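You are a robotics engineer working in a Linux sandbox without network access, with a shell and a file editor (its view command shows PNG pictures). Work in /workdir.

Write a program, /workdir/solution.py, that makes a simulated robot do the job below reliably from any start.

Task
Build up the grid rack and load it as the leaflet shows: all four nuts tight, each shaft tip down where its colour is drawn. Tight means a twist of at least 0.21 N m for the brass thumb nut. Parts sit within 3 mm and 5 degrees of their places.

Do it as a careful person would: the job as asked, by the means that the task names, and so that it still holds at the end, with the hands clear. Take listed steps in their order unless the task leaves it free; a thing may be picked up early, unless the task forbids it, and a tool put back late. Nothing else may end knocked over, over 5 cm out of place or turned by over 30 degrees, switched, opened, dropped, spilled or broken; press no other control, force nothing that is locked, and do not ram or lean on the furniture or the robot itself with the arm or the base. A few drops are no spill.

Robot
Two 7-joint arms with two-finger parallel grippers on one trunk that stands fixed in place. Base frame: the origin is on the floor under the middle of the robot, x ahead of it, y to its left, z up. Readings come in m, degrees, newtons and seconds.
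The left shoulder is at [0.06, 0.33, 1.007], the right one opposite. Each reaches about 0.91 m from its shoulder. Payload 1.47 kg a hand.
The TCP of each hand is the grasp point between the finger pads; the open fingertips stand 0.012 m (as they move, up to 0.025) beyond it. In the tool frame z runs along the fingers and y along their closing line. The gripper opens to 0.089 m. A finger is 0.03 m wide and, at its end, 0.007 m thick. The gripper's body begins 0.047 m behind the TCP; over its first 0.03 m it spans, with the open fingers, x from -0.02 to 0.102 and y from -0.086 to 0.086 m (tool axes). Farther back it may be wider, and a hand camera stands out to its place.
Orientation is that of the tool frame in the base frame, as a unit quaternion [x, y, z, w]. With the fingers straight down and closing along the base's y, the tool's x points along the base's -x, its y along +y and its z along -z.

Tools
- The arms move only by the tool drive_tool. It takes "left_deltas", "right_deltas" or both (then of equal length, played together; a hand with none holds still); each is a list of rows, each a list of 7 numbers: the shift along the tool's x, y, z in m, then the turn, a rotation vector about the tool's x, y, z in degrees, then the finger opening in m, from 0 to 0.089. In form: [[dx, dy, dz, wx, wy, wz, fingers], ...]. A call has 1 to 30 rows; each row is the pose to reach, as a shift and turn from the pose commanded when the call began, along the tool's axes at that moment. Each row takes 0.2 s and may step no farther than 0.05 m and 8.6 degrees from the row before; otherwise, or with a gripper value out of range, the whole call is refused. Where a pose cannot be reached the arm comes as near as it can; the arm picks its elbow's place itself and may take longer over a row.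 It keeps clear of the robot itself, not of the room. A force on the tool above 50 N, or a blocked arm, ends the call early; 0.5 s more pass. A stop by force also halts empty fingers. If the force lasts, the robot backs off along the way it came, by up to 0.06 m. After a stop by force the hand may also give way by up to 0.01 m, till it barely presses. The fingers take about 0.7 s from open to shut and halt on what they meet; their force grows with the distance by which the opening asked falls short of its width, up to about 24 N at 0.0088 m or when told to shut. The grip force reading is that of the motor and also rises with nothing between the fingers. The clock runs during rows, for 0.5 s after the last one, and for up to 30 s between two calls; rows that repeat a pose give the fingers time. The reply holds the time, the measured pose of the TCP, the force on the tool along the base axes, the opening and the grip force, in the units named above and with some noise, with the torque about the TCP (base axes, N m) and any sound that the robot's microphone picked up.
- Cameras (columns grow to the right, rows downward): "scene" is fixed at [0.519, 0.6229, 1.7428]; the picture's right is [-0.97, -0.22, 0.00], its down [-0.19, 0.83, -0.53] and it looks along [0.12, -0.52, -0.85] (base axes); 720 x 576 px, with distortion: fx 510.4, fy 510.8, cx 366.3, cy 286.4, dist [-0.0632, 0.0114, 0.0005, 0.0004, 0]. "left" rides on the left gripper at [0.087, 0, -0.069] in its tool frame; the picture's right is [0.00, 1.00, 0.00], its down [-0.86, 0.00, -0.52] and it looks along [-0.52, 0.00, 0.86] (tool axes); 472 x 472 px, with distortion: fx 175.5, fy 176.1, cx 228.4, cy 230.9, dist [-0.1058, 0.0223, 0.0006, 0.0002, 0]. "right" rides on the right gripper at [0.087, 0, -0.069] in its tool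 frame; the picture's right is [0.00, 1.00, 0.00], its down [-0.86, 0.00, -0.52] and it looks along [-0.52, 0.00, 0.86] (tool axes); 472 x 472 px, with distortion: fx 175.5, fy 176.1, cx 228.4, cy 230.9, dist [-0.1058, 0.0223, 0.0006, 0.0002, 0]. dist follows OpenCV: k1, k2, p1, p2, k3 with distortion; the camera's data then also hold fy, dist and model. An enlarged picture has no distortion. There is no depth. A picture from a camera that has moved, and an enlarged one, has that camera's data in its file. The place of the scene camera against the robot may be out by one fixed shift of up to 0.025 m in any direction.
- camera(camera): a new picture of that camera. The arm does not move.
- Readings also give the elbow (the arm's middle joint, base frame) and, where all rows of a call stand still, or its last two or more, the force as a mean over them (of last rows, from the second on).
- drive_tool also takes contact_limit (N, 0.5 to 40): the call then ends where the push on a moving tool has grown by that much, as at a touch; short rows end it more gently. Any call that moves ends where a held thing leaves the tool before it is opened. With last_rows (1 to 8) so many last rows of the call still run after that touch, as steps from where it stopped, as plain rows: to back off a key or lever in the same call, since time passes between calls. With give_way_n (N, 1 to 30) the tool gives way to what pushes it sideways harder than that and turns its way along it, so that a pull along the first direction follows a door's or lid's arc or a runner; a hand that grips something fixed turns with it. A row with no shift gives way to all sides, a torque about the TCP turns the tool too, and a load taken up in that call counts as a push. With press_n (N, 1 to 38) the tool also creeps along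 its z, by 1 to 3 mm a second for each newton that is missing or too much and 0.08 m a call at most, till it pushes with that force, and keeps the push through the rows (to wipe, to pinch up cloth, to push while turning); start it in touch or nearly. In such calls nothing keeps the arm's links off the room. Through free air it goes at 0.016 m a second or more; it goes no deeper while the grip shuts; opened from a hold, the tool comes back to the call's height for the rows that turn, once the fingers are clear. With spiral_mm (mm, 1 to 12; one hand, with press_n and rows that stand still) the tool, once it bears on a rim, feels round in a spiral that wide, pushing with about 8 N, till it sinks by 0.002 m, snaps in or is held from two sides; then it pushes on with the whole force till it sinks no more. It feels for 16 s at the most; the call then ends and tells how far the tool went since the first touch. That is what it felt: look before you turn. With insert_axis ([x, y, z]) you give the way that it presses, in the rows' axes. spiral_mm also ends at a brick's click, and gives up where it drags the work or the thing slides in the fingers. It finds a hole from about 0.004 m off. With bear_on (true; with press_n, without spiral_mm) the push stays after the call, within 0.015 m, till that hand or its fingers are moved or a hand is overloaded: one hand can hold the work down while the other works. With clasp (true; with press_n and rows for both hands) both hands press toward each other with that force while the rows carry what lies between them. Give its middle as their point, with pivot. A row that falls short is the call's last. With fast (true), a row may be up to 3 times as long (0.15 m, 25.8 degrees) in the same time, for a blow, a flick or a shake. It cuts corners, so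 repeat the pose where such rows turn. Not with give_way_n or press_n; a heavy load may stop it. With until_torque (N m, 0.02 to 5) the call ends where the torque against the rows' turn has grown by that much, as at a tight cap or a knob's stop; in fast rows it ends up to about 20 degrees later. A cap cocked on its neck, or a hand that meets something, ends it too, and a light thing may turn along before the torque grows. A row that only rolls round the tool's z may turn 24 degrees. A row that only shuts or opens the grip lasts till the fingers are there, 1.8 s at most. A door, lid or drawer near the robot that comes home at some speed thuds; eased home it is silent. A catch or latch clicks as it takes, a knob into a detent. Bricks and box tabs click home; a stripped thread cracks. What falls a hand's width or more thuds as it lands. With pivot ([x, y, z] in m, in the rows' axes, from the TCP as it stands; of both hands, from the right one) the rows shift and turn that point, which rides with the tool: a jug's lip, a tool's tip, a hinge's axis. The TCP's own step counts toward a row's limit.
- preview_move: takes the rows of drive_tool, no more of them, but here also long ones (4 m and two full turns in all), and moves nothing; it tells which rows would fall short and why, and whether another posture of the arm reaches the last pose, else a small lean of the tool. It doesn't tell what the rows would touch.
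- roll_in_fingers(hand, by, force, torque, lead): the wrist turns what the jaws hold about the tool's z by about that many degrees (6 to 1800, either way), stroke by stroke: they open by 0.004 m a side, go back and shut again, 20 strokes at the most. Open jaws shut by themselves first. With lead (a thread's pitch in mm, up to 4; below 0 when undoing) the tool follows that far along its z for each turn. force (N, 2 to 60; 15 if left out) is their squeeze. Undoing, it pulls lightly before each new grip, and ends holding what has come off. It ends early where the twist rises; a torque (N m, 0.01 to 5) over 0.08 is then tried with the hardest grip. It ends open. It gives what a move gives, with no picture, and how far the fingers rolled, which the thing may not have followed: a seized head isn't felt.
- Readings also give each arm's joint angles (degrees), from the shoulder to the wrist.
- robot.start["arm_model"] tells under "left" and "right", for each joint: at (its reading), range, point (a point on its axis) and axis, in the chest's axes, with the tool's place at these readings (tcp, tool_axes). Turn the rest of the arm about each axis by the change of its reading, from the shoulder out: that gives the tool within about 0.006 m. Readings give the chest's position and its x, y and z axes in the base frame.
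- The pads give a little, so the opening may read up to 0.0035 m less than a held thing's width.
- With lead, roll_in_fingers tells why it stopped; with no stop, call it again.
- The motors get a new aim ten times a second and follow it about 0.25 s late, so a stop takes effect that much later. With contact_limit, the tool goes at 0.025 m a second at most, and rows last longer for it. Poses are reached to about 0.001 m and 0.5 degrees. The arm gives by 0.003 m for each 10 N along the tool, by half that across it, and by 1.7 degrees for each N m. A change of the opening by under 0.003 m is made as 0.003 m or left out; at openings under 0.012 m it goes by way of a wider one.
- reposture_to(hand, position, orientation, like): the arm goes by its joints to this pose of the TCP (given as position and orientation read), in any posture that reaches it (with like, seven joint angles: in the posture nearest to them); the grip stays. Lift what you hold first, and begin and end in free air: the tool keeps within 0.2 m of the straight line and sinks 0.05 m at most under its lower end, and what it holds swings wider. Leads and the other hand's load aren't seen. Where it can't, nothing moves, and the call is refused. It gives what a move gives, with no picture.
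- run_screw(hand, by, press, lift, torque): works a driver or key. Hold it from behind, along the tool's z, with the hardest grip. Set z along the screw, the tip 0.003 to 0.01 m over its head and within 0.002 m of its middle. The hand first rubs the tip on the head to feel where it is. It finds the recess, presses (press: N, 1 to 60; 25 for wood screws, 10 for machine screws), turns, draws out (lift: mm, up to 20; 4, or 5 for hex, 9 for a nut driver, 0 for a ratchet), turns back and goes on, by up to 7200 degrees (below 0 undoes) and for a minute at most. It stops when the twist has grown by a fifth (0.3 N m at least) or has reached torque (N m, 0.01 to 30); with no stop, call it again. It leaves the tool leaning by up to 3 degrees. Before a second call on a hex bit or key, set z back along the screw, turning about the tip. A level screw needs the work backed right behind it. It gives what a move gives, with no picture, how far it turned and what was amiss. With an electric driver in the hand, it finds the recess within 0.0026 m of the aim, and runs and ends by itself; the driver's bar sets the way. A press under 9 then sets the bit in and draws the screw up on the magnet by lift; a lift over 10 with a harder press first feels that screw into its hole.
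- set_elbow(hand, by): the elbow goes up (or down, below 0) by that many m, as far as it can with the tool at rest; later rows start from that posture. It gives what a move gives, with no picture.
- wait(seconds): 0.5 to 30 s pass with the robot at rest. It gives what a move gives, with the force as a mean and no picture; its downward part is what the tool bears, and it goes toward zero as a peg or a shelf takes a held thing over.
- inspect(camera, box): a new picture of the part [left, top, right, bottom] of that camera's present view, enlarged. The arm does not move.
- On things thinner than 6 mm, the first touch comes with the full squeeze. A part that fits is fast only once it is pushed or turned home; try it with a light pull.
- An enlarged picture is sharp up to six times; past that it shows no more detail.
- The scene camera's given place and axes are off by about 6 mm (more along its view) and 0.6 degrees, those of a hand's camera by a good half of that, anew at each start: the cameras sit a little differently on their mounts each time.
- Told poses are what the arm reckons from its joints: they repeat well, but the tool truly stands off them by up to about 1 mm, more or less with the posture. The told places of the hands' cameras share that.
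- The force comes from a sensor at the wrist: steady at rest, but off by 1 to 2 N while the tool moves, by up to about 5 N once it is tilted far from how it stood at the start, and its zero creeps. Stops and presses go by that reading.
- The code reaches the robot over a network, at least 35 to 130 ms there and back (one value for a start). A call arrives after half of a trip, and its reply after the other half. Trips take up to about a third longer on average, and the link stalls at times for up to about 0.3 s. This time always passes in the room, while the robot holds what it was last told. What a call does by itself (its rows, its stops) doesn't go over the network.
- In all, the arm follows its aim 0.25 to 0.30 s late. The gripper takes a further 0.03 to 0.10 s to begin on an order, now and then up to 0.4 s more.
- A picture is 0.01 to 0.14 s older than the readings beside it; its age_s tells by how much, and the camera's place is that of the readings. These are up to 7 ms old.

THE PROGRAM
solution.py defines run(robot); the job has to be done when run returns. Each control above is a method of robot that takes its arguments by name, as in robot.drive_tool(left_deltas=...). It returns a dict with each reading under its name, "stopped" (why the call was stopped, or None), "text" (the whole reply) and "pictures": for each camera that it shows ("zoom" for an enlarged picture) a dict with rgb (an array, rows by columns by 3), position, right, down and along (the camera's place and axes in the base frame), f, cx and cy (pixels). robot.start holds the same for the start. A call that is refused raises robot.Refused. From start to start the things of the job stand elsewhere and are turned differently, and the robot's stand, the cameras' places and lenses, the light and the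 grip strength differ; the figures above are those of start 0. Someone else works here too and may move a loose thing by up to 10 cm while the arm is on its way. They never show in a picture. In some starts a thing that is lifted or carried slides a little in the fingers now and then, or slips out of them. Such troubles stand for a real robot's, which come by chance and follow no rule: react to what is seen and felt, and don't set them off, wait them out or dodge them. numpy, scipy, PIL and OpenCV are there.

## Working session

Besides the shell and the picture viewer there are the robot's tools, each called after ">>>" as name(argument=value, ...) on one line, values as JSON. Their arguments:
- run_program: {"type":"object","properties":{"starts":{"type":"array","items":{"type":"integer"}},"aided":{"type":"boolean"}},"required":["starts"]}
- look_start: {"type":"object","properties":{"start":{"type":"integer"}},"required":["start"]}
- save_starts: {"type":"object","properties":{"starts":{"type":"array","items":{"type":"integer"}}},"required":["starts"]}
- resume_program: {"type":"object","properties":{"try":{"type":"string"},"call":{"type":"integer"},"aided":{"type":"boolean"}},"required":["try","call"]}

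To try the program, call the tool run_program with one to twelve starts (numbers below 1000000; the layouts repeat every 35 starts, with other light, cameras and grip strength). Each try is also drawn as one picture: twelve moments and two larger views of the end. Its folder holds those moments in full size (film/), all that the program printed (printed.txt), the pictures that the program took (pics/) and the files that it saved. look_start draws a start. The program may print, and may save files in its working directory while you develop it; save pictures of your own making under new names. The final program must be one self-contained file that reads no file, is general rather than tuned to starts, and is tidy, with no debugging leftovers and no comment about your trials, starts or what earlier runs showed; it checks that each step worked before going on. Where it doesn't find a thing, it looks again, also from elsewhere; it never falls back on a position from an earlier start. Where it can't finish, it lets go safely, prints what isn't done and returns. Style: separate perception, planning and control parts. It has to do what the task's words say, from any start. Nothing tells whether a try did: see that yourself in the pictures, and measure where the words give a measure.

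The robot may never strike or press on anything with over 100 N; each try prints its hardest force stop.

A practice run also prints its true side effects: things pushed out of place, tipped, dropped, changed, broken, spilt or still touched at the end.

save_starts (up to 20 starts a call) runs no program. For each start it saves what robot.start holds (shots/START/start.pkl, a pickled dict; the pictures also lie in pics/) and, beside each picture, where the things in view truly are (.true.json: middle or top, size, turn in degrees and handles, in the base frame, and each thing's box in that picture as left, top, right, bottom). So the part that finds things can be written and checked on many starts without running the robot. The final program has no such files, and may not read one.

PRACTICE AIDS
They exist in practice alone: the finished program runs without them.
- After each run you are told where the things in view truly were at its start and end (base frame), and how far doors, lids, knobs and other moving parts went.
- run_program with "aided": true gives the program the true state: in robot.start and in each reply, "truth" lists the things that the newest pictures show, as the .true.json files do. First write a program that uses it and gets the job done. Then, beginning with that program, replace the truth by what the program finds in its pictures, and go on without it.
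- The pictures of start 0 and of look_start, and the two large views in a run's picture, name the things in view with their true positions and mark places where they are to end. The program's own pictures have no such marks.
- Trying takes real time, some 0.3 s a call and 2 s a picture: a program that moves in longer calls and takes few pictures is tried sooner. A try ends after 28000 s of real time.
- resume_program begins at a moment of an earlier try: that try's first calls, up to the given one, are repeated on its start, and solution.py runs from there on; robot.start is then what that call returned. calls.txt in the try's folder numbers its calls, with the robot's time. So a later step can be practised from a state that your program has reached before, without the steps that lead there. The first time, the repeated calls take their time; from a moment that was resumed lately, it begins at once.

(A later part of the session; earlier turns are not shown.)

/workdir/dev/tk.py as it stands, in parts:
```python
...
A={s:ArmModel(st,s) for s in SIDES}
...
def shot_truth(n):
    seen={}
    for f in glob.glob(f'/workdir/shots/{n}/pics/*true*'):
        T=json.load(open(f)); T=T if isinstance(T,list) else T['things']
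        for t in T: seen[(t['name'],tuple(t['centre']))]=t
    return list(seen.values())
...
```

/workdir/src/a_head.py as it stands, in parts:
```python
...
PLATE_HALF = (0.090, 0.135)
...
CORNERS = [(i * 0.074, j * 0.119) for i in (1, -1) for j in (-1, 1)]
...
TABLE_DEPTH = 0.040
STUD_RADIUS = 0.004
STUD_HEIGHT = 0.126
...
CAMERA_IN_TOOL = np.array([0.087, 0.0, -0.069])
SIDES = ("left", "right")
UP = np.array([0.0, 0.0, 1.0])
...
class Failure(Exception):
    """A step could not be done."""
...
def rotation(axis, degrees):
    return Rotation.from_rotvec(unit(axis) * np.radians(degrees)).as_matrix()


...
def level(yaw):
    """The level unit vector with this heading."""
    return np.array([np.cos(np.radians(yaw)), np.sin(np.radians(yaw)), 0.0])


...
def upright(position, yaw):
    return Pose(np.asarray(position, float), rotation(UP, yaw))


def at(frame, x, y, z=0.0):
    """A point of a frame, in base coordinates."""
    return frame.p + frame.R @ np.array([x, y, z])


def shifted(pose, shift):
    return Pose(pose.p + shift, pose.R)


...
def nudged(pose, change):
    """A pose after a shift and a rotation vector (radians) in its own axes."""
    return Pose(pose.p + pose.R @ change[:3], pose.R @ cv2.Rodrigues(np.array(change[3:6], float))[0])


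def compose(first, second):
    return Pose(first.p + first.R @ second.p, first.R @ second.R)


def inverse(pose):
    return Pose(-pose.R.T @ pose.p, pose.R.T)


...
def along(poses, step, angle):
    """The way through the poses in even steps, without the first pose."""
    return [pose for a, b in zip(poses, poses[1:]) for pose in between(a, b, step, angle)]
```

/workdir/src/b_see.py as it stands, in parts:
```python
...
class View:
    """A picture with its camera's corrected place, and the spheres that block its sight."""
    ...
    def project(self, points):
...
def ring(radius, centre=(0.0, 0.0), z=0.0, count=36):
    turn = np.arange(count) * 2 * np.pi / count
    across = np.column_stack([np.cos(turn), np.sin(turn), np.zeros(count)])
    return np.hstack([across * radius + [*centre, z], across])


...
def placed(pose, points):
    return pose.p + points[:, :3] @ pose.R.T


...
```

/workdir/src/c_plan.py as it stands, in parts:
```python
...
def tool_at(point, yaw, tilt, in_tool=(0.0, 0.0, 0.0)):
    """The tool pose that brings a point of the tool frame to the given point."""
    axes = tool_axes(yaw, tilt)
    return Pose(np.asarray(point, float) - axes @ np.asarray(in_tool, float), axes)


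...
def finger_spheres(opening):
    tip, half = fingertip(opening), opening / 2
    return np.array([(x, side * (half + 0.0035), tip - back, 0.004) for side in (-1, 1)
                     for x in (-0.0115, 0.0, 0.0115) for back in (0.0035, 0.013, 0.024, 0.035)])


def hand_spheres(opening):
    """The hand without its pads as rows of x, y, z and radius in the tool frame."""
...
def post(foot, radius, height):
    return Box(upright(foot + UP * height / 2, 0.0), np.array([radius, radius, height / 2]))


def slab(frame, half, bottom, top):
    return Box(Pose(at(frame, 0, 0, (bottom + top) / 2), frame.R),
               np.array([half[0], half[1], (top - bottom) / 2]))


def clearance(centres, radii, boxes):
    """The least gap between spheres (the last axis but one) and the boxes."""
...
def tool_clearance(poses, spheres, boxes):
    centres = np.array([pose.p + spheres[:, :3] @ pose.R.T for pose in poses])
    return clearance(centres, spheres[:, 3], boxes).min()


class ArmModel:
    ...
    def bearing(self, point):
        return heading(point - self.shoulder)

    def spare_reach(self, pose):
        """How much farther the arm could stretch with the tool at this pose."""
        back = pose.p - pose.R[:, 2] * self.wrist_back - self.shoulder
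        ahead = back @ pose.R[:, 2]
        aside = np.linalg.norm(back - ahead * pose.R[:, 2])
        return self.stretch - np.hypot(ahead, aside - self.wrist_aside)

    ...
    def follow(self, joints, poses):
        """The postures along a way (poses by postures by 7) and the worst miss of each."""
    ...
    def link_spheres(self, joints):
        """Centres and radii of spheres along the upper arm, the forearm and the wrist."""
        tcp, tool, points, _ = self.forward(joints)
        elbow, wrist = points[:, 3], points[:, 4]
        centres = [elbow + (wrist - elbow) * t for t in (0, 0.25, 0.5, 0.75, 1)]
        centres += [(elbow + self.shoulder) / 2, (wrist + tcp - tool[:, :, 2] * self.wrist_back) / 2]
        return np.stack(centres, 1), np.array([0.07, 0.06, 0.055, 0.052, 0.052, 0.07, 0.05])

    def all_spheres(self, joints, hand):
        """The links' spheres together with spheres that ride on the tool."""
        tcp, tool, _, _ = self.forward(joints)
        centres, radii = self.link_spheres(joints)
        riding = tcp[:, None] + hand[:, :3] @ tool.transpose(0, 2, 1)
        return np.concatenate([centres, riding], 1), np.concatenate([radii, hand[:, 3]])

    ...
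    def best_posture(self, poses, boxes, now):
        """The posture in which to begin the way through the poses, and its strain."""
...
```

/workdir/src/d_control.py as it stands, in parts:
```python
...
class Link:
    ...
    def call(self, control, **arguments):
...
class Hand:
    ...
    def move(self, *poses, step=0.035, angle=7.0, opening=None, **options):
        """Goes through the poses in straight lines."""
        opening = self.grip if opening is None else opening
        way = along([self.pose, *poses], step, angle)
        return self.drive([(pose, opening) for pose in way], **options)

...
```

```bash
cd /workdir; cat src/c_plan.py src/d_control.py
```

```text
# ---------------------------------------------------------------------------
# Planning
# ---------------------------------------------------------------------------
def tool_axes(yaw, tilt):
    """The tool with its camera on top and its closing line level, leaning from
    straight down by tilt so that it points toward the heading yaw."""
    return rotation(UP, yaw) @ rotation([0, 1, 0], -tilt) @ np.diag([1.0, -1.0, -1.0])


def tool_at(point, yaw, tilt, in_tool=(0.0, 0.0, 0.0)):
    """The tool pose that brings a point of the tool frame to the given point."""
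    axes = tool_axes(yaw, tilt)
    return Pose(np.asarray(point, float) - axes @ np.asarray(in_tool, float), axes)


def fingertip(opening):
    """How far the fingertips stand beyond the TCP; they swing on links."""
    return np.sqrt(0.055 ** 2 - (opening / 2 - 0.009) ** 2) - 0.030


def low_corner(opening):
    """The lowest corner of the pads of a leaning tool, in the tool frame."""
    return np.array([-FINGER_HALF_WIDTH, 0.0, fingertip(opening)])


def finger_spheres(opening):
    tip, half = fingertip(opening), opening / 2
    return np.array([(x, side * (half + 0.0035), tip - back, 0.004) for side in (-1, 1)
                     for x in (-0.0115, 0.0, 0.0115) for back in (0.0035, 0.013, 0.024, 0.035)])


def hand_spheres(opening):
    """The hand without its pads as rows of x, y, z and radius in the tool frame."""
    tip, half = fingertip(opening), opening / 2
    spheres = [(0.090, 0, -0.073, 0.022), (0.060, 0, -0.095, 0.012), (0, 0, -0.067, 0.021),
               (-0.046, 0, -0.094, 0.022), (-0.046, 0, -0.115, 0.022),
               (0, 0, -0.165, 0.042), (0, 0, -0.205, 0.044), (0, 0, -0.245, 0.046)]
    for side in (-1, 1):
        spheres += [(0, side * (half + 0.011), tip - 0.047, 0.013),
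                    (0, side * (half + 0.023), tip - 0.061, 0.014),
                    (0, side * (half + 0.061) / 2, (tip - 0.152) / 2, 0.014),
                    (0, side * 0.031, -0.067, 0.021), (0, side * 0.022, -0.095, 0.032),
                    (0, side * 0.012, -0.130, 0.040)]
    return np.array(spheres, float)


Box = namedtuple("Box", "frame half")


def post(foot, radius, height):
    return Box(upright(foot + UP * height / 2, 0.0), np.array([radius, radius, height / 2]))


def slab(frame, half, bottom, top):
    return Box(Pose(at(frame, 0, 0, (bottom + top) / 2), frame.R),
               np.array([half[0], half[1], (top - bottom) / 2]))


def clearance(centres, radii, boxes):
    """The least gap between spheres (the last axis but one) and the boxes."""
    gap = np.full(centres.shape[:-1], np.inf)
    for box in boxes:
        out = np.abs((centres - box.frame.p) @ box.frame.R) - box.half
        distance = np.linalg.norm(np.maximum(out, 0), axis=-1) + np.minimum(out.max(-1), 0)
        gap = np.minimum(gap, distance)
    return (gap - radii).min(-1)


def tool_clearance(poses, spheres, boxes):
    centres = np.array([pose.p + spheres[:, :3] @ pose.R.T for pose in poses])
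    return clearance(centres, spheres[:, 3], boxes).min()


class ArmModel:
    """Kinematics of one arm; every method works on many postures at once."""

    def __init__(self, start, side):
        model = start["arm_model"][side]
        chest, axes = np.array(start["chest position"]), np.array(start["chest axes"])
        self.zero = np.array(model["at"])
        self.low, self.high = np.array(model["range"]).T
        self.points = chest + np.array(model["point"]) @ axes
        self.axes = np.array([unit(axis) for axis in model["axis"]]) @ axes
        self.tcp = chest + np.array(model["tcp"]) @ axes
        self.tool = Rotation.from_matrix((np.array(model["tool_axes"]) @ axes).T).as_matrix()
        self.cross = np.array([np.cross(np.eye(3), axis) for axis in self.axes])
        self.shoulder = self.points[0]
        self.stretch = (np.linalg.norm(self.points[3] - self.shoulder)
                        + np.linalg.norm(self.points[4] - self.points[3]))
        wrist = self.tool.T @ (self.tcp - self.points[4])
        self.wrist_back, self.wrist_aside = wrist[2], np.hypot(wrist[0], wrist[1])

    def bearing(self, point):
        return heading(point - self.shoulder)

    def spare_reach(self, pose):
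        """How much farther the arm could stretch with the tool at this pose."""
        back = pose.p - pose.R[:, 2] * self.wrist_back - self.shoulder
        ahead = back @ pose.R[:, 2]
        aside = np.linalg.norm(back - ahead * pose.R[:, 2])
        return self.stretch - np.hypot(ahead, aside - self.wrist_aside)

    def forward(self, joints):
        """TCP, tool axes, and a point and an axis for each joint."""
        change = np.radians(joints - self.zero)[:, :, None, None]
        turns = np.eye(3) + np.sin(change) * self.cross + (1 - np.cos(change)) * (self.cross @ self.cross)
        turn, shift = np.tile(np.eye(3), (len(joints), 1, 1)), np.zeros((len(joints), 3))
        points, axes = [], []
        for k in range(7):
            points.append(turn @ self.points[k] + shift)
            axes.append(turn @ self.axes[k])
            turn = turn @ turns[:, k]
            shift = points[-1] - turn @ self.points[k]
        return turn @ self.tcp + shift, turn @ self.tool, np.stack(points, 1), np.stack(axes, 1)

    def solve(self, pose, joints, rounds):
        """Least joint motion toward a pose, as the arm itself moves; also gives the miss."""
        for k in range(rounds + 1):
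            tcp, tool, points, axes = self.forward(joints)
            turn = Rotation.from_matrix(pose.R @ tool.transpose(0, 2, 1)).as_rotvec()
            error = np.hstack([pose.p - tcp, 0.2 * turn])
            miss = np.linalg.norm(error, axis=1)
            if k == rounds or miss.max() < 2e-4:
                break
            jacobian = np.concatenate([np.cross(axes, tcp[:, None] - points), 0.2 * axes], 2)
            normal = jacobian.transpose(0, 2, 1) @ jacobian
            normal += (2e-5 + 0.1 * miss ** 2)[:, None, None] * np.eye(6)
            step = np.degrees(jacobian @ np.linalg.solve(normal, error[:, :, None]))[:, :, 0]
            step /= np.maximum(1, np.abs(step).max(1, keepdims=True) / 15)
            joints = np.clip(joints + step, self.low + 3, self.high - 3)
        return joints, miss

    def postures(self, pose):
        """Many postures, with the elbow roughly on top, that reach a pose."""
        swing = self.zero[0] + self.axes[0, 2] * wrapped(
            self.bearing(pose.p) - heading(np.cross(self.axes[1], UP)))
        middle = np.array([wrapped(swing), 20, 0, 100, 0, 10, 0])
        spread = np.array([50, 40, 60, 40, 110, 70, 110])
        seeds = middle + spread * np.random.default_rng(0).uniform(-1, 1, (64, 7))
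        joints, miss = self.solve(pose, np.vstack([middle, seeds]), 40)
        return joints[miss < 5e-4]

    def follow(self, joints, poses):
        """The postures along a way (poses by postures by 7) and the worst miss of each."""
        track, worst = [joints], np.zeros(len(joints))
        for pose in poses:
            joints, miss = self.solve(pose, joints, 4)
            track.append(joints)
            worst = np.maximum(worst, miss)
        return np.array(track), worst

    def link_spheres(self, joints):
        """Centres and radii of spheres along the upper arm, the forearm and the wrist."""
        tcp, tool, points, _ = self.forward(joints)
        elbow, wrist = points[:, 3], points[:, 4]
        centres = [elbow + (wrist - elbow) * t for t in (0, 0.25, 0.5, 0.75, 1)]
        centres += [(elbow + self.shoulder) / 2, (wrist + tcp - tool[:, :, 2] * self.wrist_back) / 2]
        return np.stack(centres, 1), np.array([0.07, 0.06, 0.055, 0.052, 0.052, 0.07, 0.05])

    def all_spheres(self, joints, hand):
        """The links' spheres together with spheres that ride on the tool."""
        tcp, tool, _, _ = self.forward(joints)
        centres, radii = self.link_spheres(joints)
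        riding = tcp[:, None] + hand[:, :3] @ tool.transpose(0, 2, 1)
        return np.concatenate([centres, riding], 1), np.concatenate([radii, hand[:, 3]])

    def strain(self, joints, poses, boxes):
        """How ill each posture suits the way through the poses; infinite if not at all."""
        way = along(poses, 0.025, 6.0)
        track, miss = self.follow(joints, way)
        margin = np.minimum(track - self.low, self.high - track)
        cost = (np.maximum(0, 45 - margin.min(0)) ** 2).sum(1) / 400
        cost += np.maximum(0, 45 - track[:, :, 3].min(0)) ** 2 / 200
        if way:
            steps = np.linalg.norm(np.diff(track, axis=0), axis=2)
            cost += steps.mean(0) / 10 + steps.max(0) ** 2 / 400
        centres, radii = self.link_spheres(track.reshape(-1, 7))
        gap = clearance(centres, radii, boxes).reshape(track.shape[:2]).min(0)
        elbow = centres[:, 0].reshape(*track.shape[:2], 3) - self.shoulder
        wrist = centres[:, 4].reshape(*track.shape[:2], 3) - self.shoulder
        aside = np.cross(UP, wrist)
        swing = np.abs((elbow * aside).sum(2)) / np.linalg.norm(aside, axis=2)
        cost += (swing.max(0) / 0.12) ** 2 + np.maximum(0, 0.05 - gap) ** 2 / 0.0003
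        cost += np.maximum(0, 0.03 - elbow[:, :, 2].min(0)) * 30
        return np.where((miss < 0.0015) & (gap > 0.005), cost, np.inf)

    def best_posture(self, poses, boxes, now):
        """The posture in which to begin the way through the poses, and its strain."""
        joints = self.postures(poses[0])
        if not len(joints):
            return None, np.inf
        cost = self.strain(joints, poses, boxes)
        best = np.argmin(cost + np.abs(joints - now).max(1) / 150)
        return joints[best], cost[best]


# ---------------------------------------------------------------------------
# Control
# ---------------------------------------------------------------------------
class Dropped(Failure):
    """The held thing has left the fingers."""


class Link:
    """The robot together with its newest readings."""

    def __init__(self, robot):
        self.robot = robot
        self.readings = dict(robot.start)

    def call(self, control, **arguments):
        try:
            reply = getattr(self.robot, control)(**arguments)
        except self.robot.Refused as refusal:
            raise Failure(f"{control} was refused: {refusal}") from refusal
        self.readings.update(reply)
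        return reply


class Hand:
    """One arm with its gripper."""

    def __init__(self, link, side):
        self.link, self.side = link, side
        self.model = ArmModel(link.robot.start, side)
        self.grip = FULL_OPENING
        self.load = np.zeros((0, 4))

    def reading(self, name):
        return np.array(self.link.readings[f"{self.side}_{name}"], float)

    @property
    def pose(self):
        return Pose(self.reading("position"), Rotation.from_quat(self.reading("orientation")).as_matrix())

    @property
    def joints(self):
        return self.reading("joint angles")

    @property
    def opening(self):
        return float(self.reading("opening"))

    def spheres(self, opening=None):
        opening = self.opening if opening is None else opening
        return np.vstack([finger_spheres(opening), hand_spheres(opening), self.load])

    def rest(self, seconds=0.5):
        """Stands still and gives the mean force on the tool."""
        self.link.call("wait", seconds=seconds)
        return self.reading("mean force")

    def drive(self, steps, start=None, **options):
        """Plays (pose, opening) steps, 30 a call. Gives the reason of an early end, or None.

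        Steps count from the measured pose, which takes out the arm's miss. A hand that
        holds something fixed gives the pose it was last sent to as start instead."""
        for first in range(0, len(steps), 30):
            origin = inverse(self.pose if start is None else steps[first - 1][0] if first else start)
            rows = []
            for pose, opening in steps[first:first + 30]:
                local = compose(origin, pose)
                turn = Rotation.from_matrix(local.R).as_rotvec(degrees=True)
                rows.append([*map(float, local.p), *map(float, turn), float(opening)])
            reply = self.link.call("drive_tool", **{f"{self.side}_deltas": rows}, **options)
            self.grip = rows[-1][-1]
            if reply["stopped"] and "left the tool" in reply["stopped"]:
                self.load = np.zeros((0, 4))
                raise Dropped("the held part left the fingers")
            if reply["stopped"]:
                return reply["stopped"]
        return None

    def move(self, *poses, step=0.035, angle=7.0, opening=None, **options):
        """Goes through the poses in straight lines."""
        opening = self.grip if opening is None else opening
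        way = along([self.pose, *poses], step, angle)
        return self.drive([(pose, opening) for pose in way], **options)

    def settle(self, pose, within=0.0004, tries=3):
        """Goes to a pose and takes out what is left of the miss."""
        for _ in range(tries):
            if np.linalg.norm(self.pose.p - pose.p) < within and angle_between(self.pose.R, pose.R) < 0.3:
                break
            self.move(pose, step=0.02)

    def fingers(self, opening):
        self.drive([(self.pose, opening)])

    def reposture(self, pose, joints):
        quaternion = Rotation.from_matrix(pose.R).as_quat()
        self.link.call("reposture_to", hand=self.side, position=pose.p.tolist(),
                       orientation=quaternion.tolist(), like=joints.tolist())
```

```bash
cd /workdir; cat dev/dbg.py dev/tk.py dev/m.py
```

```text
import time, pickle
from PIL import Image
np.set_printoptions(precision=4, suppress=True, linewidth=200)
LOGF=open('log.txt','w')
def dbg(*a): print(*a,file=LOGF,flush=True)
class Log:
    STD=('time_s','left_position','left_orientation','left_ft_','left_opening','left_grasp','left_joint ','left_elbow','right_position','right_orientation','right_ft_','right_opening','right_grasp','right_joint ','right_elbow','chest ','left joints allow','right joints allow','left_mean','right_mean')
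    def __init__(s,r): s.r=r; s.start=r.start; s.Refused=r.Refused; s.n=0; s.f=LOGF
    def __getattr__(s,k):
        f=getattr(s.r,k)
        def g(**kw):
            s.n+=1
            r=f(**kw); x=[l.replace('the force on the tool changed by as much as was asked; the commanded pose now lies on the row\'s line, as far along as the tool got','CONTACT') for l in r['text'].split('\n') if not l.startswith(s.STD)]
            if k in('inspect','camera'): s.f.write('#%d %s %s\n'%(s.n,k,kw)); return r
            o={a:(len(b) if a.endswith('deltas') else b) for a,b in kw.items() if a not in('position','orientation','like')}
            sd='left' if ('left_deltas' in kw or kw.get('hand')=='left') else 'right' if k!='wait' else getattr(s,'sd','left'); s.sd=sd
            if 'time_s' in r: s.f.write('#%d t%.0f %s %s p%s q%s F%s T%s w%s g%s %s\n'%(s.n,r['time_s'],k,o,r[sd+'_position'],[round(a) for a in r[sd+'_joint angles']],r[sd+'_ft_force'],r[sd+'_ft_torque'],r[sd+'_opening'],r[sd+'_grasp_force'],' | '.join(x))); s.f.flush()
            return r
        return g
def show(h,tag=''):
    dbg(tag,h.side[0],'t',h.link.readings['time_s'],'p',h.pose.p,'q',h.joints.round().astype(int),'F',h.reading('ft_force'),'T',h.reading('ft_torque'),'w',h.opening)
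def shot(link,cam,name,box=None):
    p=link.robot.inspect(camera=cam,box=[int(b) for b in box])['pictures']['zoom'] if box is not None else link.robot.camera(camera=cam)['pictures'][cam]
    Image.fromarray(p['rgb']).save(name+'.png'); pickle.dump(p,open(name+'.pkl','wb')); return p
def tru(link,name,cam='scene'):
    return [t for t in link.robot.camera(camera=cam)['truth'] if name in t['name']]
def enter(h,path,boxes):
    q,c=h.model.best_posture(path,boxes,h.joints); dbg('  enter',h.side,None if q is None else q.round(),round(c,1))
    try: h.reposture(path[0],q)
    except Failure as e:
        dbg('   refused',e); h.move(path[0]); show(h,'cart')
        try: h.reposture(path[0],q)
        except Failure as e: dbg('   refused again',e)
import pickle,time,json,os,glob
from PIL import Image
exec(''.join(open(f).read() for f in sorted(glob.glob('/workdir/src/[a-c]_*.py'))))
np.set_printoptions(precision=4, suppress=True, linewidth=160)
st=pickle.load(open('/workdir/shots/0/start.pkl','rb'))
A={s:ArmModel(st,s) for s in SIDES}
table=[slab(upright([1,0,0.74],0),(2,2),-0.1,0)]
NOB=np.zeros((0,4))
def shot_truth(n):
    seen={}
    for f in glob.glob(f'/workdir/shots/{n}/pics/*true*'):
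        T=json.load(open(f)); T=T if isinstance(T,list) else T['things']
        for t in T: seen[(t['name'],tuple(t['centre']))]=t
    return list(seen.values())
def true_rack(n):
    p=[t for t in shot_truth(n%35) if 'plate' in t['name']][0]['centre']; return upright([p[0]-.01,p[1]-.33,.78],0)
import sys
from PIL import Image
# usage: m.py out cols height files...
out,cols,h=sys.argv[1],int(sys.argv[2]),int(sys.argv[3])
ims=[Image.open(f).convert('RGB') for f in sys.argv[4:]]
ims=[i.resize((int(i.width*h/i.height),h),Image.LANCZOS) for i in ims]
rows=[ims[i:i+cols] for i in range(0,len(ims),cols)]
W=max(sum(i.width for i in r) for r in rows)
M=Image.new('RGB',(W,h*len(rows)))
for k,r in enumerate(rows):
    x=0
    for i in r: M.paste(i,(x,k*h)); x+=i.width
M.save('/workdir/pics/'+out+'.png')
```

```bash
cd /workdir; cat dev/x3.py dev/x6.py; cat dev/t3.py; nproc; free -g
```

```text
def run(robot):
    link=Link(Log(robot)); L,R=Hand(link,'left'),Hand(link,'right')
    C=np.array([0.72,0.08,0.78]); W=[slab(upright([1,0,0.74],0),(2,2),-0.1,0)]
    def nut(tag):
        n=tru(link,'nut','left'); n.sort(key=lambda t:-t['centre'][2]); dbg('>>',tag,n[0]['centre'],n[0]['yaw'],n[0]['tilt'],n[0]['foot_top_z']); return n[0]
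    th=47; lc=low_corner(0.028)
    s=C+[0.074,0.119,0.126-0.009+0.003]; b=L.model.bearing(s); H=35
    P=lambda d,dz=0: tool_at(s+UP*dz,b+d,th,lc)
    def tq():
        T=[]
        for k in range(3):
            F=L.rest(); T.append(L.reading('ft_torque'))
        return F,np.mean(T,0), (np.mean(T,0)+np.cross(L.pose.p-s,F))[2]
    L.move(P(-H),opening=0.036); z=0
    for k in range(45):
        L.drive([(P(d,z),0.036) for d in np.linspace(-H,H,10)[1:]]); L.fingers(0)
        r=L.drive([(P(d,z-0.00125*(H-d)/360),0) for d in np.linspace(H,-H,10)[1:]],until_torque=0.2)
        if r or k%6==0: a=tq()
        L.fingers(0.036)
        if r or k%6==0: c=tq(); dbg('TQ',a,c,a[2]-c[2])
        if r or k%3==0:
            n=nut('stroke%d'%k); z=n['foot_top_z'][0]-0.897
        if r: break
    shot(link,'left','s',[180,235,280,335])
def run(robot):
    link=Link(Log(robot)); L,R=Hand(link,'left'),Hand(link,'right')
    C=np.array([0.72,0.08,0.78]); W=[slab(upright([1,0,0.74],0),(2,2),-0.1,0),slab(upright(C,0),PLATE_HALF,-0.04,0.155)]
    def sh(tag,cam):
        n=tru(link,'shaft',cam); n.sort(key=lambda t:-t['centre'][2]); dbg('>>',tag,n[0] if n else None)
    yr=80; yl=-100+20; top=np.array([0.66,-0.08,1.10]); 
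    L.move(shifted(L.pose,UP*0.12),opening=0.06)
    for k,cell in ((0,2),(1,1)):
        p=np.array([C[0]+.03-.072,C[1]-.22-.058*k,.78]); g=tool_at(p,0,0); hr=tool_at(top-UP*.072,yr,90)
        path=[shifted(g,UP*.2),g,shifted(g,UP*.12),hr]
        enter(R,path,W); R.move(shifted(g,UP*.05),opening=0.048); R.settle(shifted(g,UP*.05)); shot(link,'right','g%d'%k); R.move(shifted(g,UP*0.010),step=.012,contact_limit=5); R.fingers(0); f0=R.rest()
        R.move(path[2],step=0.02); dbg('>> weight',R.rest()-f0,R.reading('ft_torque'),R.opening); sh('lifted','right')
        R.move(hr,step=0.025,angle=5); sh('upright','right'); shot(link,'right','u%d'%k)
        hl=tool_at(top-UP*0.008,yl,50); s=C+[*CELLS[cell],0.153-0.008]; o=tool_at(s,L.model.bearing(s),50)
        back=shifted(hl,-hl.R[:,2]*0.08)
        enter(L,[back,hl,shifted(hl,UP*0.02),shifted(o,UP*0.175),o],W); L.move(hl,step=0.02,opening=0.06,contact_limit=6); shot(link,'left','h%d'%k); shot(link,'right','hr%d'%k); L.fingers(0); dbg(L.rest(),L.opening); 
        R.fingers(0.06); sh('taken','left'); R.move(shifted(hr,-hr.R[:,2]*0.08)); shot(link,'right','t%d'%k)
        L.move(shifted(o,UP*0.175),step=0.025); L.settle(shifted(o,UP*0.175)); sh('over','left'); shot(link,'left','o%d'%k)
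        L.move(shifted(o,-UP*0.01),step=0.01,contact_limit=6); sh('in','left'); L.fingers(0.06); sh('free','left'); L.move(shifted(o,UP*0.15)); shot(link,'left','f%d'%k)
from tk import *
import json,os
def world(n):
    seen={}
    for f in os.listdir(f'../shots/{n}/pics'):
        if 'true' in f:
            T=json.load(open(f'../shots/{n}/pics/'+f)); T=T if isinstance(T,list) else T['things']
            for t in T: seen[(t['name'],tuple(t['centre']))]=t
    T=list(seen.values()); p=[t for t in T if 'plate' in t['name']][0]['centre']
    return upright([p[0]-.01,p[1]-.33,.78],0),[np.array(t['centre']) for t in T if 'nut' in t['name']]
def boxes(r,built):
    B=[slab(r,PLATE_HALF,-.04,0),slab(r,(.075,.148),-.04,-.01),slab(Pose(at(r,-.06,-.365),r.R),(.095,.17),-.04,.024)]
    B+=[post(at(r,*c),.0113 if built else .004,.126) for c in CORNERS]
    if built: B+=[slab(r,PLATE_HALF,.106,.109)]
    else: B+=[slab(Pose(at(r,.01,.33),r.R),PLATE_HALF,-.04,-.015)]+[post(at(r,-.138,.212+.065*k,-.04),.0113,.112) for k in range(4)]
    return B
def search(c,B,rolls,op=.038):
    best=(-1,); H=hand_spheres(op); F=finger_spheres(op); S=np.vstack([F,H])
    for s in SIDES:
        a=A[s]; b=a.bearing(c)
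        for d in range(-90,91,10):
          for tilt in range(15,71,5):
            for roll in rolls:
              for fw in (0,.004):
                R=rotation(level(b+d),roll)@tool_axes(b+d,tilt)
                p=c+level(b+d)*fw+UP*(.0025-.0075+abs(np.sin(np.radians(roll)))*.024)-R@low_corner(.028); P=Pose(p,R)
                if a.spare_reach(P)<.008: continue
                if tool_clearance([P],H,table)<.003: continue
                g=tool_clearance([P],S,B)
                if g>best[0]: best=(round(g,4),s,d,tilt,roll,fw)
    return best
if __name__=='__main__':
  for n in range(20):
    r,N=world(n)
    for i,c in enumerate(N):
        o=[post(m-UP*.0075,.014,.015) for j,m in enumerate(N) if j!=i]
        b=search(c,boxes(r,1)+o,(0,))
        if b[0]<.008: print(n,(c-r.p)[:2].round(3),'built',b,'early',search(c,boxes(r,0)+o,(0,)),search(c,boxes(r,0)+o,(-20,-10,10,20)))
2
               total        used        free      shared  buff/cache   available
Mem:               3           0           3           0           0           3
Swap:              0           0           0
```

View /workdir/start0/pics/000_scene.png

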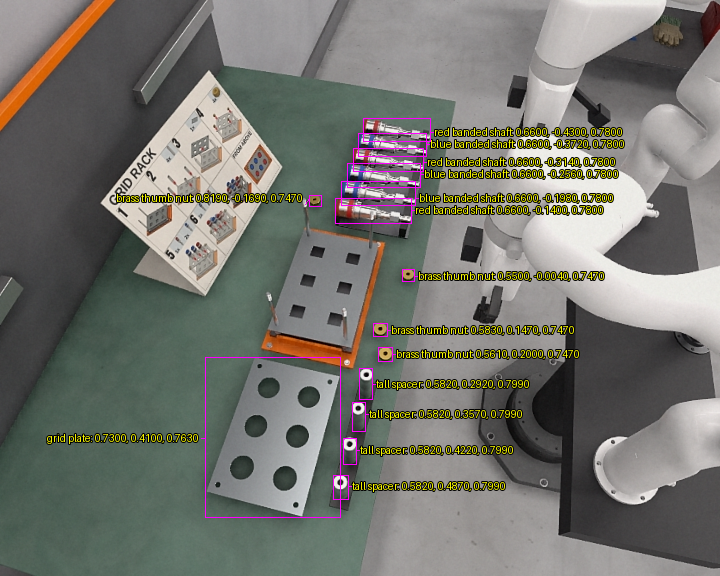

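```bash
cd /workdir; ls runs/004_start0/*.png runs/005_start0/*.png runs/009_start2/*.png runs/019_start2/*.png | tr '\n' ' '; cd dev; python3 m.py a 4 400 ../runs/004_start0/{rack0,rack1,rack2,stud,spacer,sh_top,leaf}.png ../runs/019_start2/h0.png
```

```text
runs/004_start0/film.png runs/004_start0/grip.png runs/004_start0/leaf.png runs/004_start0/pl_side.png runs/004_start0/rack0.png runs/004_start0/rack1.png runs/004_start0/rack2.png runs/004_start0/rack3.png runs/004_start0/rack4.png runs/004_start0/sh_head.png runs/004_start0/sh_side.png runs/004_start0/sh_tip.png runs/004_start0/sh_top.png runs/004_start0/spacer.png runs/004_start0/stud.png runs/005_start0/film.png runs/005_start0/pl0.png runs/005_start0/pl1.png runs/005_start0/pl2.png runs/005_start0/pl3.png runs/005_start0/pl4.png runs/005_start0/pl5.png runs/005_start0/pl6.png runs/005_start0/sp292.png runs/005_start0/sp357.png runs/005_start0/sp422.png runs/005_start0/sp487.png runs/009_start2/film.png runs/009_start2/n0.png runs/009_start2/n1.png runs/009_start2/n2.png runs/009_start2/n3.png runs/009_start2/n4.png runs/009_start2/s0.png runs/009_start2/s1.png runs/019_start2/f0.png runs/019_start2/f1.png runs/019_start2/film.png runs/019_start2/g0.png runs/019_start2/g1.png runs/019_start2/h0.png runs/019_start2/h1.png runs/019_start2/hr0.png runs/019_start2/hr1.png runs/019_start2/o0.png runs/019_start2/o1.png runs/019_start2/t0.png runs/019_start2/t1.png runs/019_start2/u0.png runs/019_start2/u1.png 
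```

View /workdir/pics/a.png

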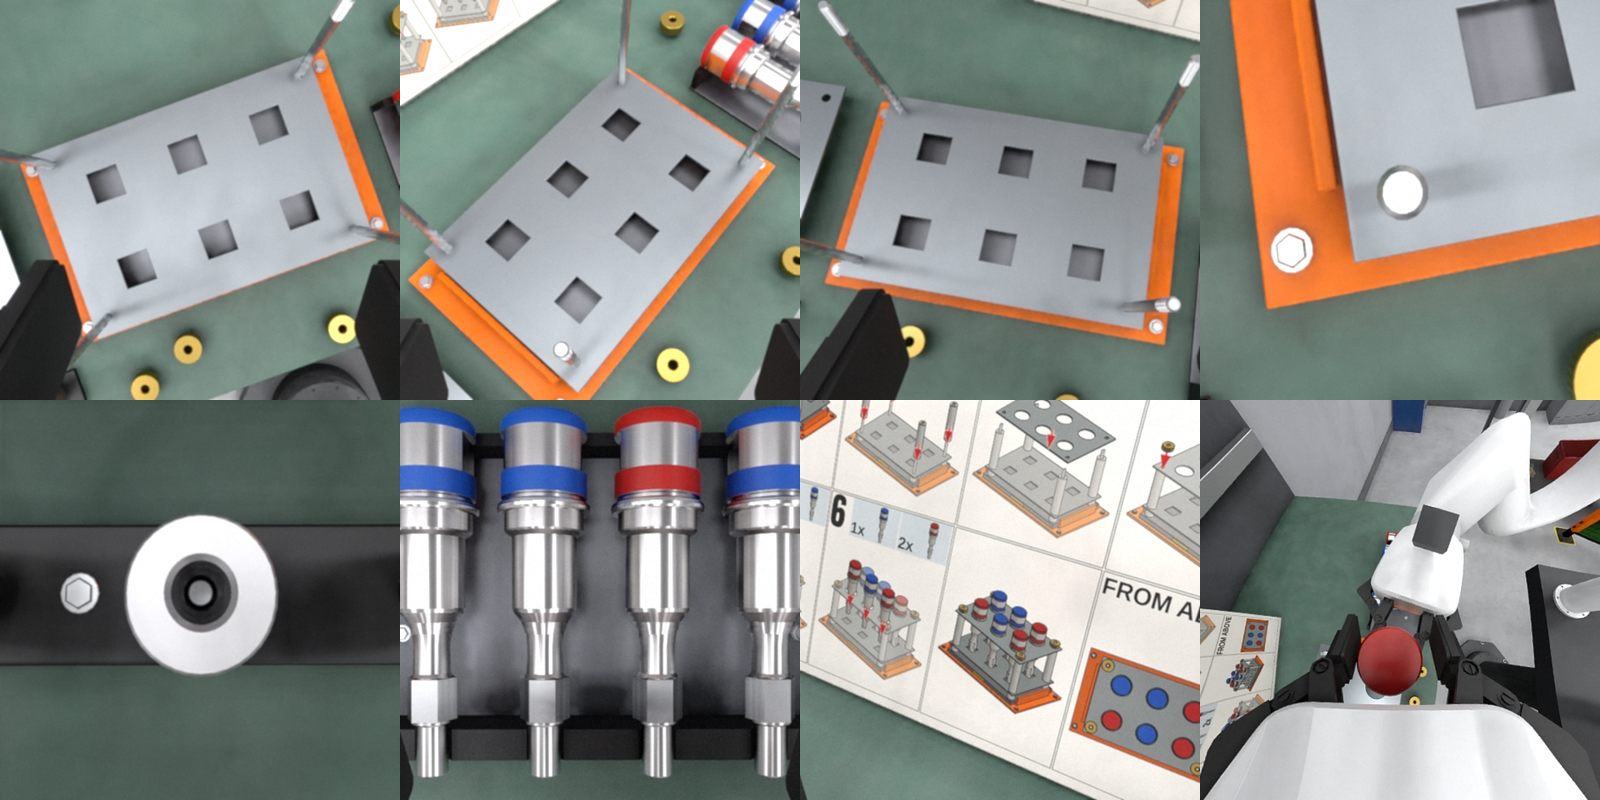

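```bash
cd /workdir/dev; cat > t4.py <<'E'
from tk import *
for f in ['004_start0/rack0','004_start0/stud','004_start0/leaf','019_start2/h0']:
    p=pickle.load(open('../runs/'+f+'.pkl','rb')); print(f,p['rgb'].shape,{k:v for k,v in p.items() if k!='rgb'})
print([k for k in st])
for n in range(20):
    print(n,[(t['name'],t['centre'],t.get('size'),t.get('yaw'),t.get('tilt')) for t in shot_truth(n) if not any(w in t['name'] for w in ('nut','shaft','spacer','plate'))])
print(shot_truth(0)[0])
E
python3 t4.py; tail -5 ../runs/019_start2/log.txt | cut -c1-400; ls ../runs/019_start2 ../runs/019_start2/pics | head -60 | tr '\n' ' '
```

```text
004_start0/rack0 (472, 472, 3) {'position': array([0.7162, 0.0654, 1.105 ]), 'right': array([-0.3413, -0.94  , -0.0022]), 'down': array([-0.94  ,  0.3413, -0.0019]), 'along': array([ 0.0025,  0.0014, -1.    ]), 'f': 409.4, 'cx': 255.5, 'cy': 234.8, 'age_s': 0.04, 'tp': array([0.6803, 0.0795, 1.0009]), 'tR': array([[ 0.8029, -0.3427,  0.4877],
       [-0.2949, -0.9395, -0.1745],
       [ 0.518 , -0.0037, -0.8554]])}
004_start0/stud (472, 472, 3) {'position': array([0.6464, 0.1978, 1.071 ]), 'right': array([-0.1772, -0.9841, -0.0029]), 'down': array([-0.9224,  0.1671, -0.3482]), 'along': array([ 0.3432, -0.059 , -0.9375]), 'f': 1127.7, 'cx': 231.9, 'cy': -193.3, 'age_s': 0.047, 'tp': array([0.6468, 0.1993, 0.9604]), 'tR': array([[ 0.6108, -0.1755,  0.7721],
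       [-0.1113, -0.9845, -0.1357],
       [ 0.7839, -0.0031, -0.6208]])}
004_start0/leaf (472, 472, 3) {'position': array([ 0.7509, -0.217 ,  1.0768]), 'right': array([ 0.3414, -0.94  ,  0.0042]), 'down': array([-0.6198, -0.2285, -0.7508]), 'along': array([ 0.7067,  0.2536, -0.6605]), 'f': 689.9, 'cx': 276.8, 'cy': 241.9, 'age_s': 0.035, 'tp': array([ 0.8003, -0.2001,  0.9791]), 'tR': array([[ 0.1646,  0.3404,  0.9258],
       [ 0.0646, -0.9403,  0.3342],
       [ 0.9842,  0.0048, -0.1768]])}
019_start2/h0 (472, 472, 3) {'position': array([ 0.6588, -0.0816,  1.2019]), 'right': array([-0.9851, -0.1724, -0.0011]), 'down': array([-0.1628,  0.9323, -0.323 ]), 'along': array([ 0.0567, -0.318 , -0.9463]), 'f': 175.5, 'cx': 228.4, 'cy': 230.9, 'fy': 176.1, 'dist': array([-0.1058,  0.0223,  0.0006,  0.0002,  0.    ]), 'model': 'radial', 'age_s': 0.045}
['stopped', 'text', 'time_s', 'left_position', 'left_orientation', 'left_ft_force', 'left_ft_torque', 'left_opening', 'left_grasp_force', 'left_joint angles', 'left_elbow', 'right_position', 'right_orientation', 'right_ft_force', 'right_ft_torque', 'right_opening', 'right_grasp_force', 'right_joint angles', 'right_elbow', 'chest position', 'chest axes', 'pictures', 'arm_model']
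0 []
1 []
2 []
3 []
4 []
5 []
6 []
7 []
8 []
9 []
10 []
11 []
12 []
13 []
14 []
15 []
16 []
17 []
18 []
19 []
{'name': 'grid plate', 'centre': [0.73, 0.41, 0.763], 'size': [0.27, 0.18, 0.003], 'yaw': -90.0, 'tilt': 0, 'foot_top_z': [0.762, 0.765], 'box': [250, 253, 346, 296]}
#69 t237 drive_tool {'left_deltas': 1} p[0.7607, 0.0803, 1.0324] q[30, 26, -11, 96, 17, 9, -13] F[0.4, -0.4, -0.1] T[0.04, 0.03, 0.04] w0.0605 g0.1 
#70 camera {'camera': 'left'}
>> free {'name': 'blue banded shaft', 'centre': [0.8, 0.065, 0.908], 'size': [0.047, 0.047, 0.18], 'yaw': 100.0, 'tilt': 65, 'foot_top_z': [0.84, 0.976]}
#71 t238 drive_tool {'left_deltas': 2} p[0.7618, 0.08, 1.0752] q[31, 24, -13, 92, 15, 15, -10] F[-0.1, -0.2, -0.1] T[0.03, -0.03, 0.03] w0.0605 g0.0 
#72 camera {'camera': 'left'}
../runs/019_start2: calls.txt f0.pkl f0.png f1.pkl f1.png film film.png g0.pkl g0.png g1.pkl g1.png h0.pkl h0.png h1.pkl h1.png hr0.pkl hr0.png hr1.pkl hr1.png log.txt o0.pkl o0.png o1.pkl o1.png pics printed.txt solution.py t0.pkl t0.png t1.pkl t1.png u0.pkl u0.png u1.pkl u1.png  ../runs/019_start2/pics: 100_right.json 100_right.png 107_right.json 107_right.png 110_right.json 110_right.png 111_right.json 111_right.png 114_left.json 114_left.png 115_right.json 115_right.png 120_left.json 120_left.png 122_right.json 122_right.png 128_left.json 128_left.png 129_left.json 129_left.png 131_left.json 131_left.png 
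```

```bash
cd /workdir/src; cat >> c_plan.py <<'E'
class Bench:
    """Where the things are, as boxes that the arms keep clear of."""

    def __init__(self, rack):
        self.rack = rack
        self.things = {}

    @property
    def table(self):
        return self.rack.p[2] - TABLE_DEPTH

    def stud(self, corner, height=STUD_HEIGHT):
        return at(self.rack, *corner, height)

    def boxes(self, without=()):
        """The obstacles, but for the named ones."""
        things = {"table": [slab(self.rack, (1.0, 1.0), -0.2, -TABLE_DEPTH)],
                  "rack": [slab(self.rack, PLATE_HALF, -TABLE_DEPTH, 0), slab(self.rack, (0.075, 0.148), -TABLE_DEPTH, -0.01)],
                  "studs": [post(self.stud(corner, 0), STUD_RADIUS, STUD_HEIGHT) for corner in CORNERS],
                  **self.things}
        return [box for name, boxes in things.items() if name not in without for box in boxes]


def viewpoint(target, yaw, tilt, distance, slant=0.0):
    """The tool pose whose camera sees the target from this far, slanting from straight down."""
    sight = rotation(level(yaw - 90), slant) @ -UP
    return tool_at(target - sight * distance, yaw, tilt, CAMERA_IN_TOOL)


def lifted(model, pose, height):
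    """A pose raised to a height, and drawn toward the shoulder where the arm is too short."""
    pose = shifted(pose, UP * max(0.0, height - pose.p[2]))
    for _ in range(20):
        if model.spare_reach(pose) < 0.012:
            pose = shifted(pose, -0.01 * level(model.bearing(pose.p)))
    return pose


def clear_route(model, start, goal, spheres, boxes, table):
    """The lowest way from start to goal that keeps the hand and its load clear."""
    need = min(0.015, tool_clearance([start, goal], spheres, boxes) - 0.002)
    route = [start, goal]
    for height in table + np.arange(0.15, 0.45, 0.04):
        if tool_clearance(along(route, 0.01, 3.0), spheres, boxes) >= need:
            break
        route = [start, lifted(model, start, height), lifted(model, goal, height), goal]
    return route


E
python3 - <<'E'
s=open('d_control.py').read()
s=s[:s.index('    def reposture(self')]+'''    def glide(self, *poses, **options):
        """A move through free air, which has to arrive."""
        stopped = self.move(*poses, **options)
        if stopped or np.linalg.norm(self.pose.p - poses[-1].p) > 0.006:
            raise Failure(f"the {self.side} hand did not get where it was sent ({stopped or 'out of reach'})")

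    def reposture(self, pose, joints, boxes):
        """Swings the arm by its joints into a posture; False if that way is not free."""
        swing = np.linspace(self.joints, joints, 20)
        if clearance(*self.model.all_spheres(swing, self.spheres()), boxes).min() < 0.02:
            return False
        try:
            self.link.call("reposture_to", hand=self.side, position=pose.p.tolist(),
                           orientation=Rotation.from_matrix(pose.R).as_quat().tolist(), like=joints.tolist())
        except Failure:
            return False
        return True

    def travel(self, way, bench, opening=None):
        """Goes round all obstacles to the first pose of a way, in a posture that suits the whole way."""
        model, boxes = self.model, bench.boxes()
        spheres = self.spheres(max(self.opening, opening or 0.0))
        route = clear_route(model, self.pose, way[0], spheres, boxes, bench.table)
        strain = model.strain(self.joints[None], route + way[1:], boxes)[0]
        if strain > 6 and not len(self.load):
            gate = lifted(model, way[0], bench.table + 0.34)
            joints, eased = model.best_posture([gate, *way], boxes, self.joints)
            if eased < strain - 3:
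                self.glide(lifted(model, self.pose, gate.p[2]), opening=opening)
                if not self.reposture(gate, joints, boxes):
                    self.move(gate)
                    self.reposture(gate, joints, boxes)
                route = clear_route(model, self.pose, way[0], spheres, boxes, bench.table)
        pace = {"step": 0.025, "angle": 5.0} if len(self.load) else {}
        self.glide(*route[1:], opening=opening, **pace)


class Eye:
    """A camera, on a hand or fixed in the room."""

    def __init__(self, link, name, hands):
        self.link, self.name, self.hands = link, name, hands
        self.mount = np.zeros(6)
        self.first = link.robot.start["pictures"][name]
        self.place = compose(inverse(self.carrier()), View(self.first, self.mount, None).told)

    def carrier(self):
        return self.hands[self.name].pose if self.name in self.hands else upright([0, 0, 0], 0)

    def blockers(self):
        """Spheres of both arms, but for those of this camera's own housing."""
        parts = [hand.model.link_spheres(hand.joints[None]) for hand in self.hands.values()]
        spheres = [np.column_stack([centres[0], radii]) for centres, radii in parts]
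        for hand in self.hands.values():
            own = np.vstack([finger_spheres(hand.opening), hand_spheres(hand.opening)])
            spheres.append(np.column_stack([placed(hand.pose, own), own[:, 3]]))
        spheres = np.vstack(spheres)
        lens = compose(self.carrier(), self.place).p
        return spheres[np.linalg.norm(spheres[:, :3] - lens, axis=1) > spheres[:, 3] + 0.005]

    def view(self):
        picture = self.link.call("camera", camera=self.name)["pictures"][self.name]
        return View(picture, self.mount, self.blockers())

    def zoom(self, centre, radius):
        """An enlarged picture of a ball of this radius."""
        whole = View(self.first, self.mount, None)
        whole.pose = nudged(compose(self.carrier(), self.place), self.mount)
        outline = ring(radius, count=12)[:, :3] @ whole.pose.R.T + centre
        pixels = np.clip(whole.project(outline), 0, whole.size)
        side = np.clip(np.ptp(pixels, axis=0).max(), whole.size.min() / 8, whole.size.min())
        corner = np.clip((pixels.min(0) + pixels.max(0) - side) / 2, 0, whole.size - side)
        box = [int(value) for value in (*corner, *(corner + side))]
        picture = self.link.call("inspect", camera=self.name, box=box)["pictures"]["zoom"]
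        return View(picture, self.mount, self.blockers())


'''
open('d_control.py','w').write(s)
E
cat > ../dev/t5.py <<'E'
from tk import *
for rk in [(.72,.08),(.72,.13),(.72,-.02),(.77,.08),(.77,-.02),(.77,.13)]:
    r=upright([*rk,.78],0); B=Bench(r); bx=B.boxes()
    for s in SIDES:
        a=A[s]; b=a.bearing(r.p); out=[]
        sg=1 if s=='left' else -1
        way=[viewpoint(r.p,b+y,t,.33,sl) for y,t,sl in [(0,31,10),(60,35,10),(40,60,25),(0,68,30),(-40,60,25),(-60,35,10),(0,15,0)]]
        t=time.time(); q,c=a.best_posture(way,bx,a.zero)
        print(rk,s,np.round([a.spare_reach(p) for p in way],2),np.round([p.p[2] for p in way],2),round(c,1),None if q is None else q.round(),round(time.time()-t,1))
E
cd ../dev; python3 t5.py
```

```text
(0.72, 0.08) left [0.2  0.07 0.22 0.33 0.22 0.07 0.1 ] [1.   1.   0.97 0.96 0.97 1.   1.02] inf [ 21.   7.  -0. 116.   0.  27.  -0.] 0.2
(0.72, 0.08) right [0.13 0.01 0.15 0.26 0.15 0.01 0.03] [1.   1.   0.97 0.96 0.97 1.   1.02] inf [32. 20.  0. 98.  0. 31. -0.] 0.2
(0.72, 0.13) left [0.21 0.09 0.23 0.35 0.23 0.09 0.11] [1.   1.   0.97 0.96 0.97 1.   1.02] inf [ 17.   4.  -0. 119.   0.  26.  -0.] 0.2
(0.72, 0.13) right [ 0.11 -0.02  0.13  0.23  0.13 -0.02  0.  ] [1.   1.   0.97 0.96 0.97 1.   1.02] inf [35. 25. -0. 90.  0. 34. -0.] 0.2
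(0.72, -0.02) left [0.16 0.03 0.18 0.29 0.18 0.03 0.06] [1.   1.   0.97 0.96 0.97 1.   1.02] inf [ 28.  14.  -0. 106.   0.  29.   0.] 0.2
(0.72, -0.02) right [0.18 0.05 0.2  0.31 0.2  0.05 0.07] [1.   1.   0.97 0.96 0.97 1.   1.02] inf [ 25.  11.   0. 110.   0.  28.  -0.] 0.2
(0.77, 0.08) left [0.16 0.03 0.17 0.29 0.17 0.03 0.05] [1.   1.   0.97 0.96 0.97 1.   1.02] inf [ 19.  15.  -0. 104.   0.  29.   0.] 0.2
(0.77, 0.08) right [ 0.09 -0.03  0.11  0.22  0.11 -0.03 -0.01] [1.   1.   0.97 0.96 0.97 1.   1.02] inf [30. 29. -0. 85.  0. 35. -0.] 0.2
(0.77, -0.02) left [ 0.12 -0.01  0.14  0.25  0.14 -0.01  0.02] [1.   1.   0.97 0.96 0.97 1.   1.02] inf [26. 23. -0. 94.  0. 32.  0.] 0.2
(0.77, -0.02) right [0.13 0.01 0.15 0.26 0.15 0.01 0.03] [1.   1.   0.97 0.96 0.97 1.   1.02] inf [24. 20.  0. 98.  0. 31. -0.] 0.2
(0.77, 0.13) left [0.17 0.04 0.19 0.3  0.19 0.04 0.07] [1.   1.   0.97 0.96 0.97 1.   1.02] inf [ 16.  13.  -0. 108.   0.  28.  -0.] 0.2
(0.77, 0.13) right [ 0.07 -0.06  0.09  0.19  0.09 -0.06 -0.03] [1.   1.   0.97 0.96 0.97 1.   1.02] inf [33. 34. -0. 76.  0. 39. -0.] 0.2
```

```bash
cd /workdir/dev; cat > t5.py <<'E'
from tk import *
r=upright([.72,.08,.78],0); B=Bench(r); bx=B.boxes(); a=A['left']; b=a.bearing(r.p)
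way=[viewpoint(r.p,b+y,t,.33,sl) for y,t,sl in [(0,31,10),(60,35,10),(40,60,25),(0,68,30),(-40,60,25),(-60,35,10),(0,15,0)]]
print([p.p for p in way])
q=np.array([[21.,7,0,116,0,27,0]])
for p0,p1 in zip(way,way[1:]):
    tr,miss=a.follow(q,along([p0,p1],.025,6)); q=tr[-1]; print(q.round(),miss,clearance(*a.link_spheres(tr[:,0]),bx).min())
E
python3 t5.py
```

```text
[array([0.6299, 0.1141, 1.001 ]), array([0.6511, 0.0237, 0.9986]), array([0.6037, 0.0394, 0.9692]), array([0.595 , 0.1273, 0.9593]), array([0.6598, 0.1875, 0.9692]), array([0.7057, 0.1678, 0.9986]), array([0.6581, 0.1034, 1.0208])]
[[ 45.  32. -11.  76. -31.  66.  87.]] [0.] 0.2693847351796327
[[ 58.  16. -19. 113. -77.  45. 116.]] [0.] 0.2628296079032046
[[  43.    3.  -22.  130. -172.   20.  172.]] [0.0125] 0.2587883523867356
[[ -43.   58.   66.   77. -172.  -40.  107.]] [0.1259] 0.22496209256313826
[[  -7.   58.   29.   34. -171.  -71.  107.]] [0.0542] 0.22496209256313826
[[  27.   52.  -28.   34. -154.  -76.  169.]] [0.0484] 0.24797846639844945
```

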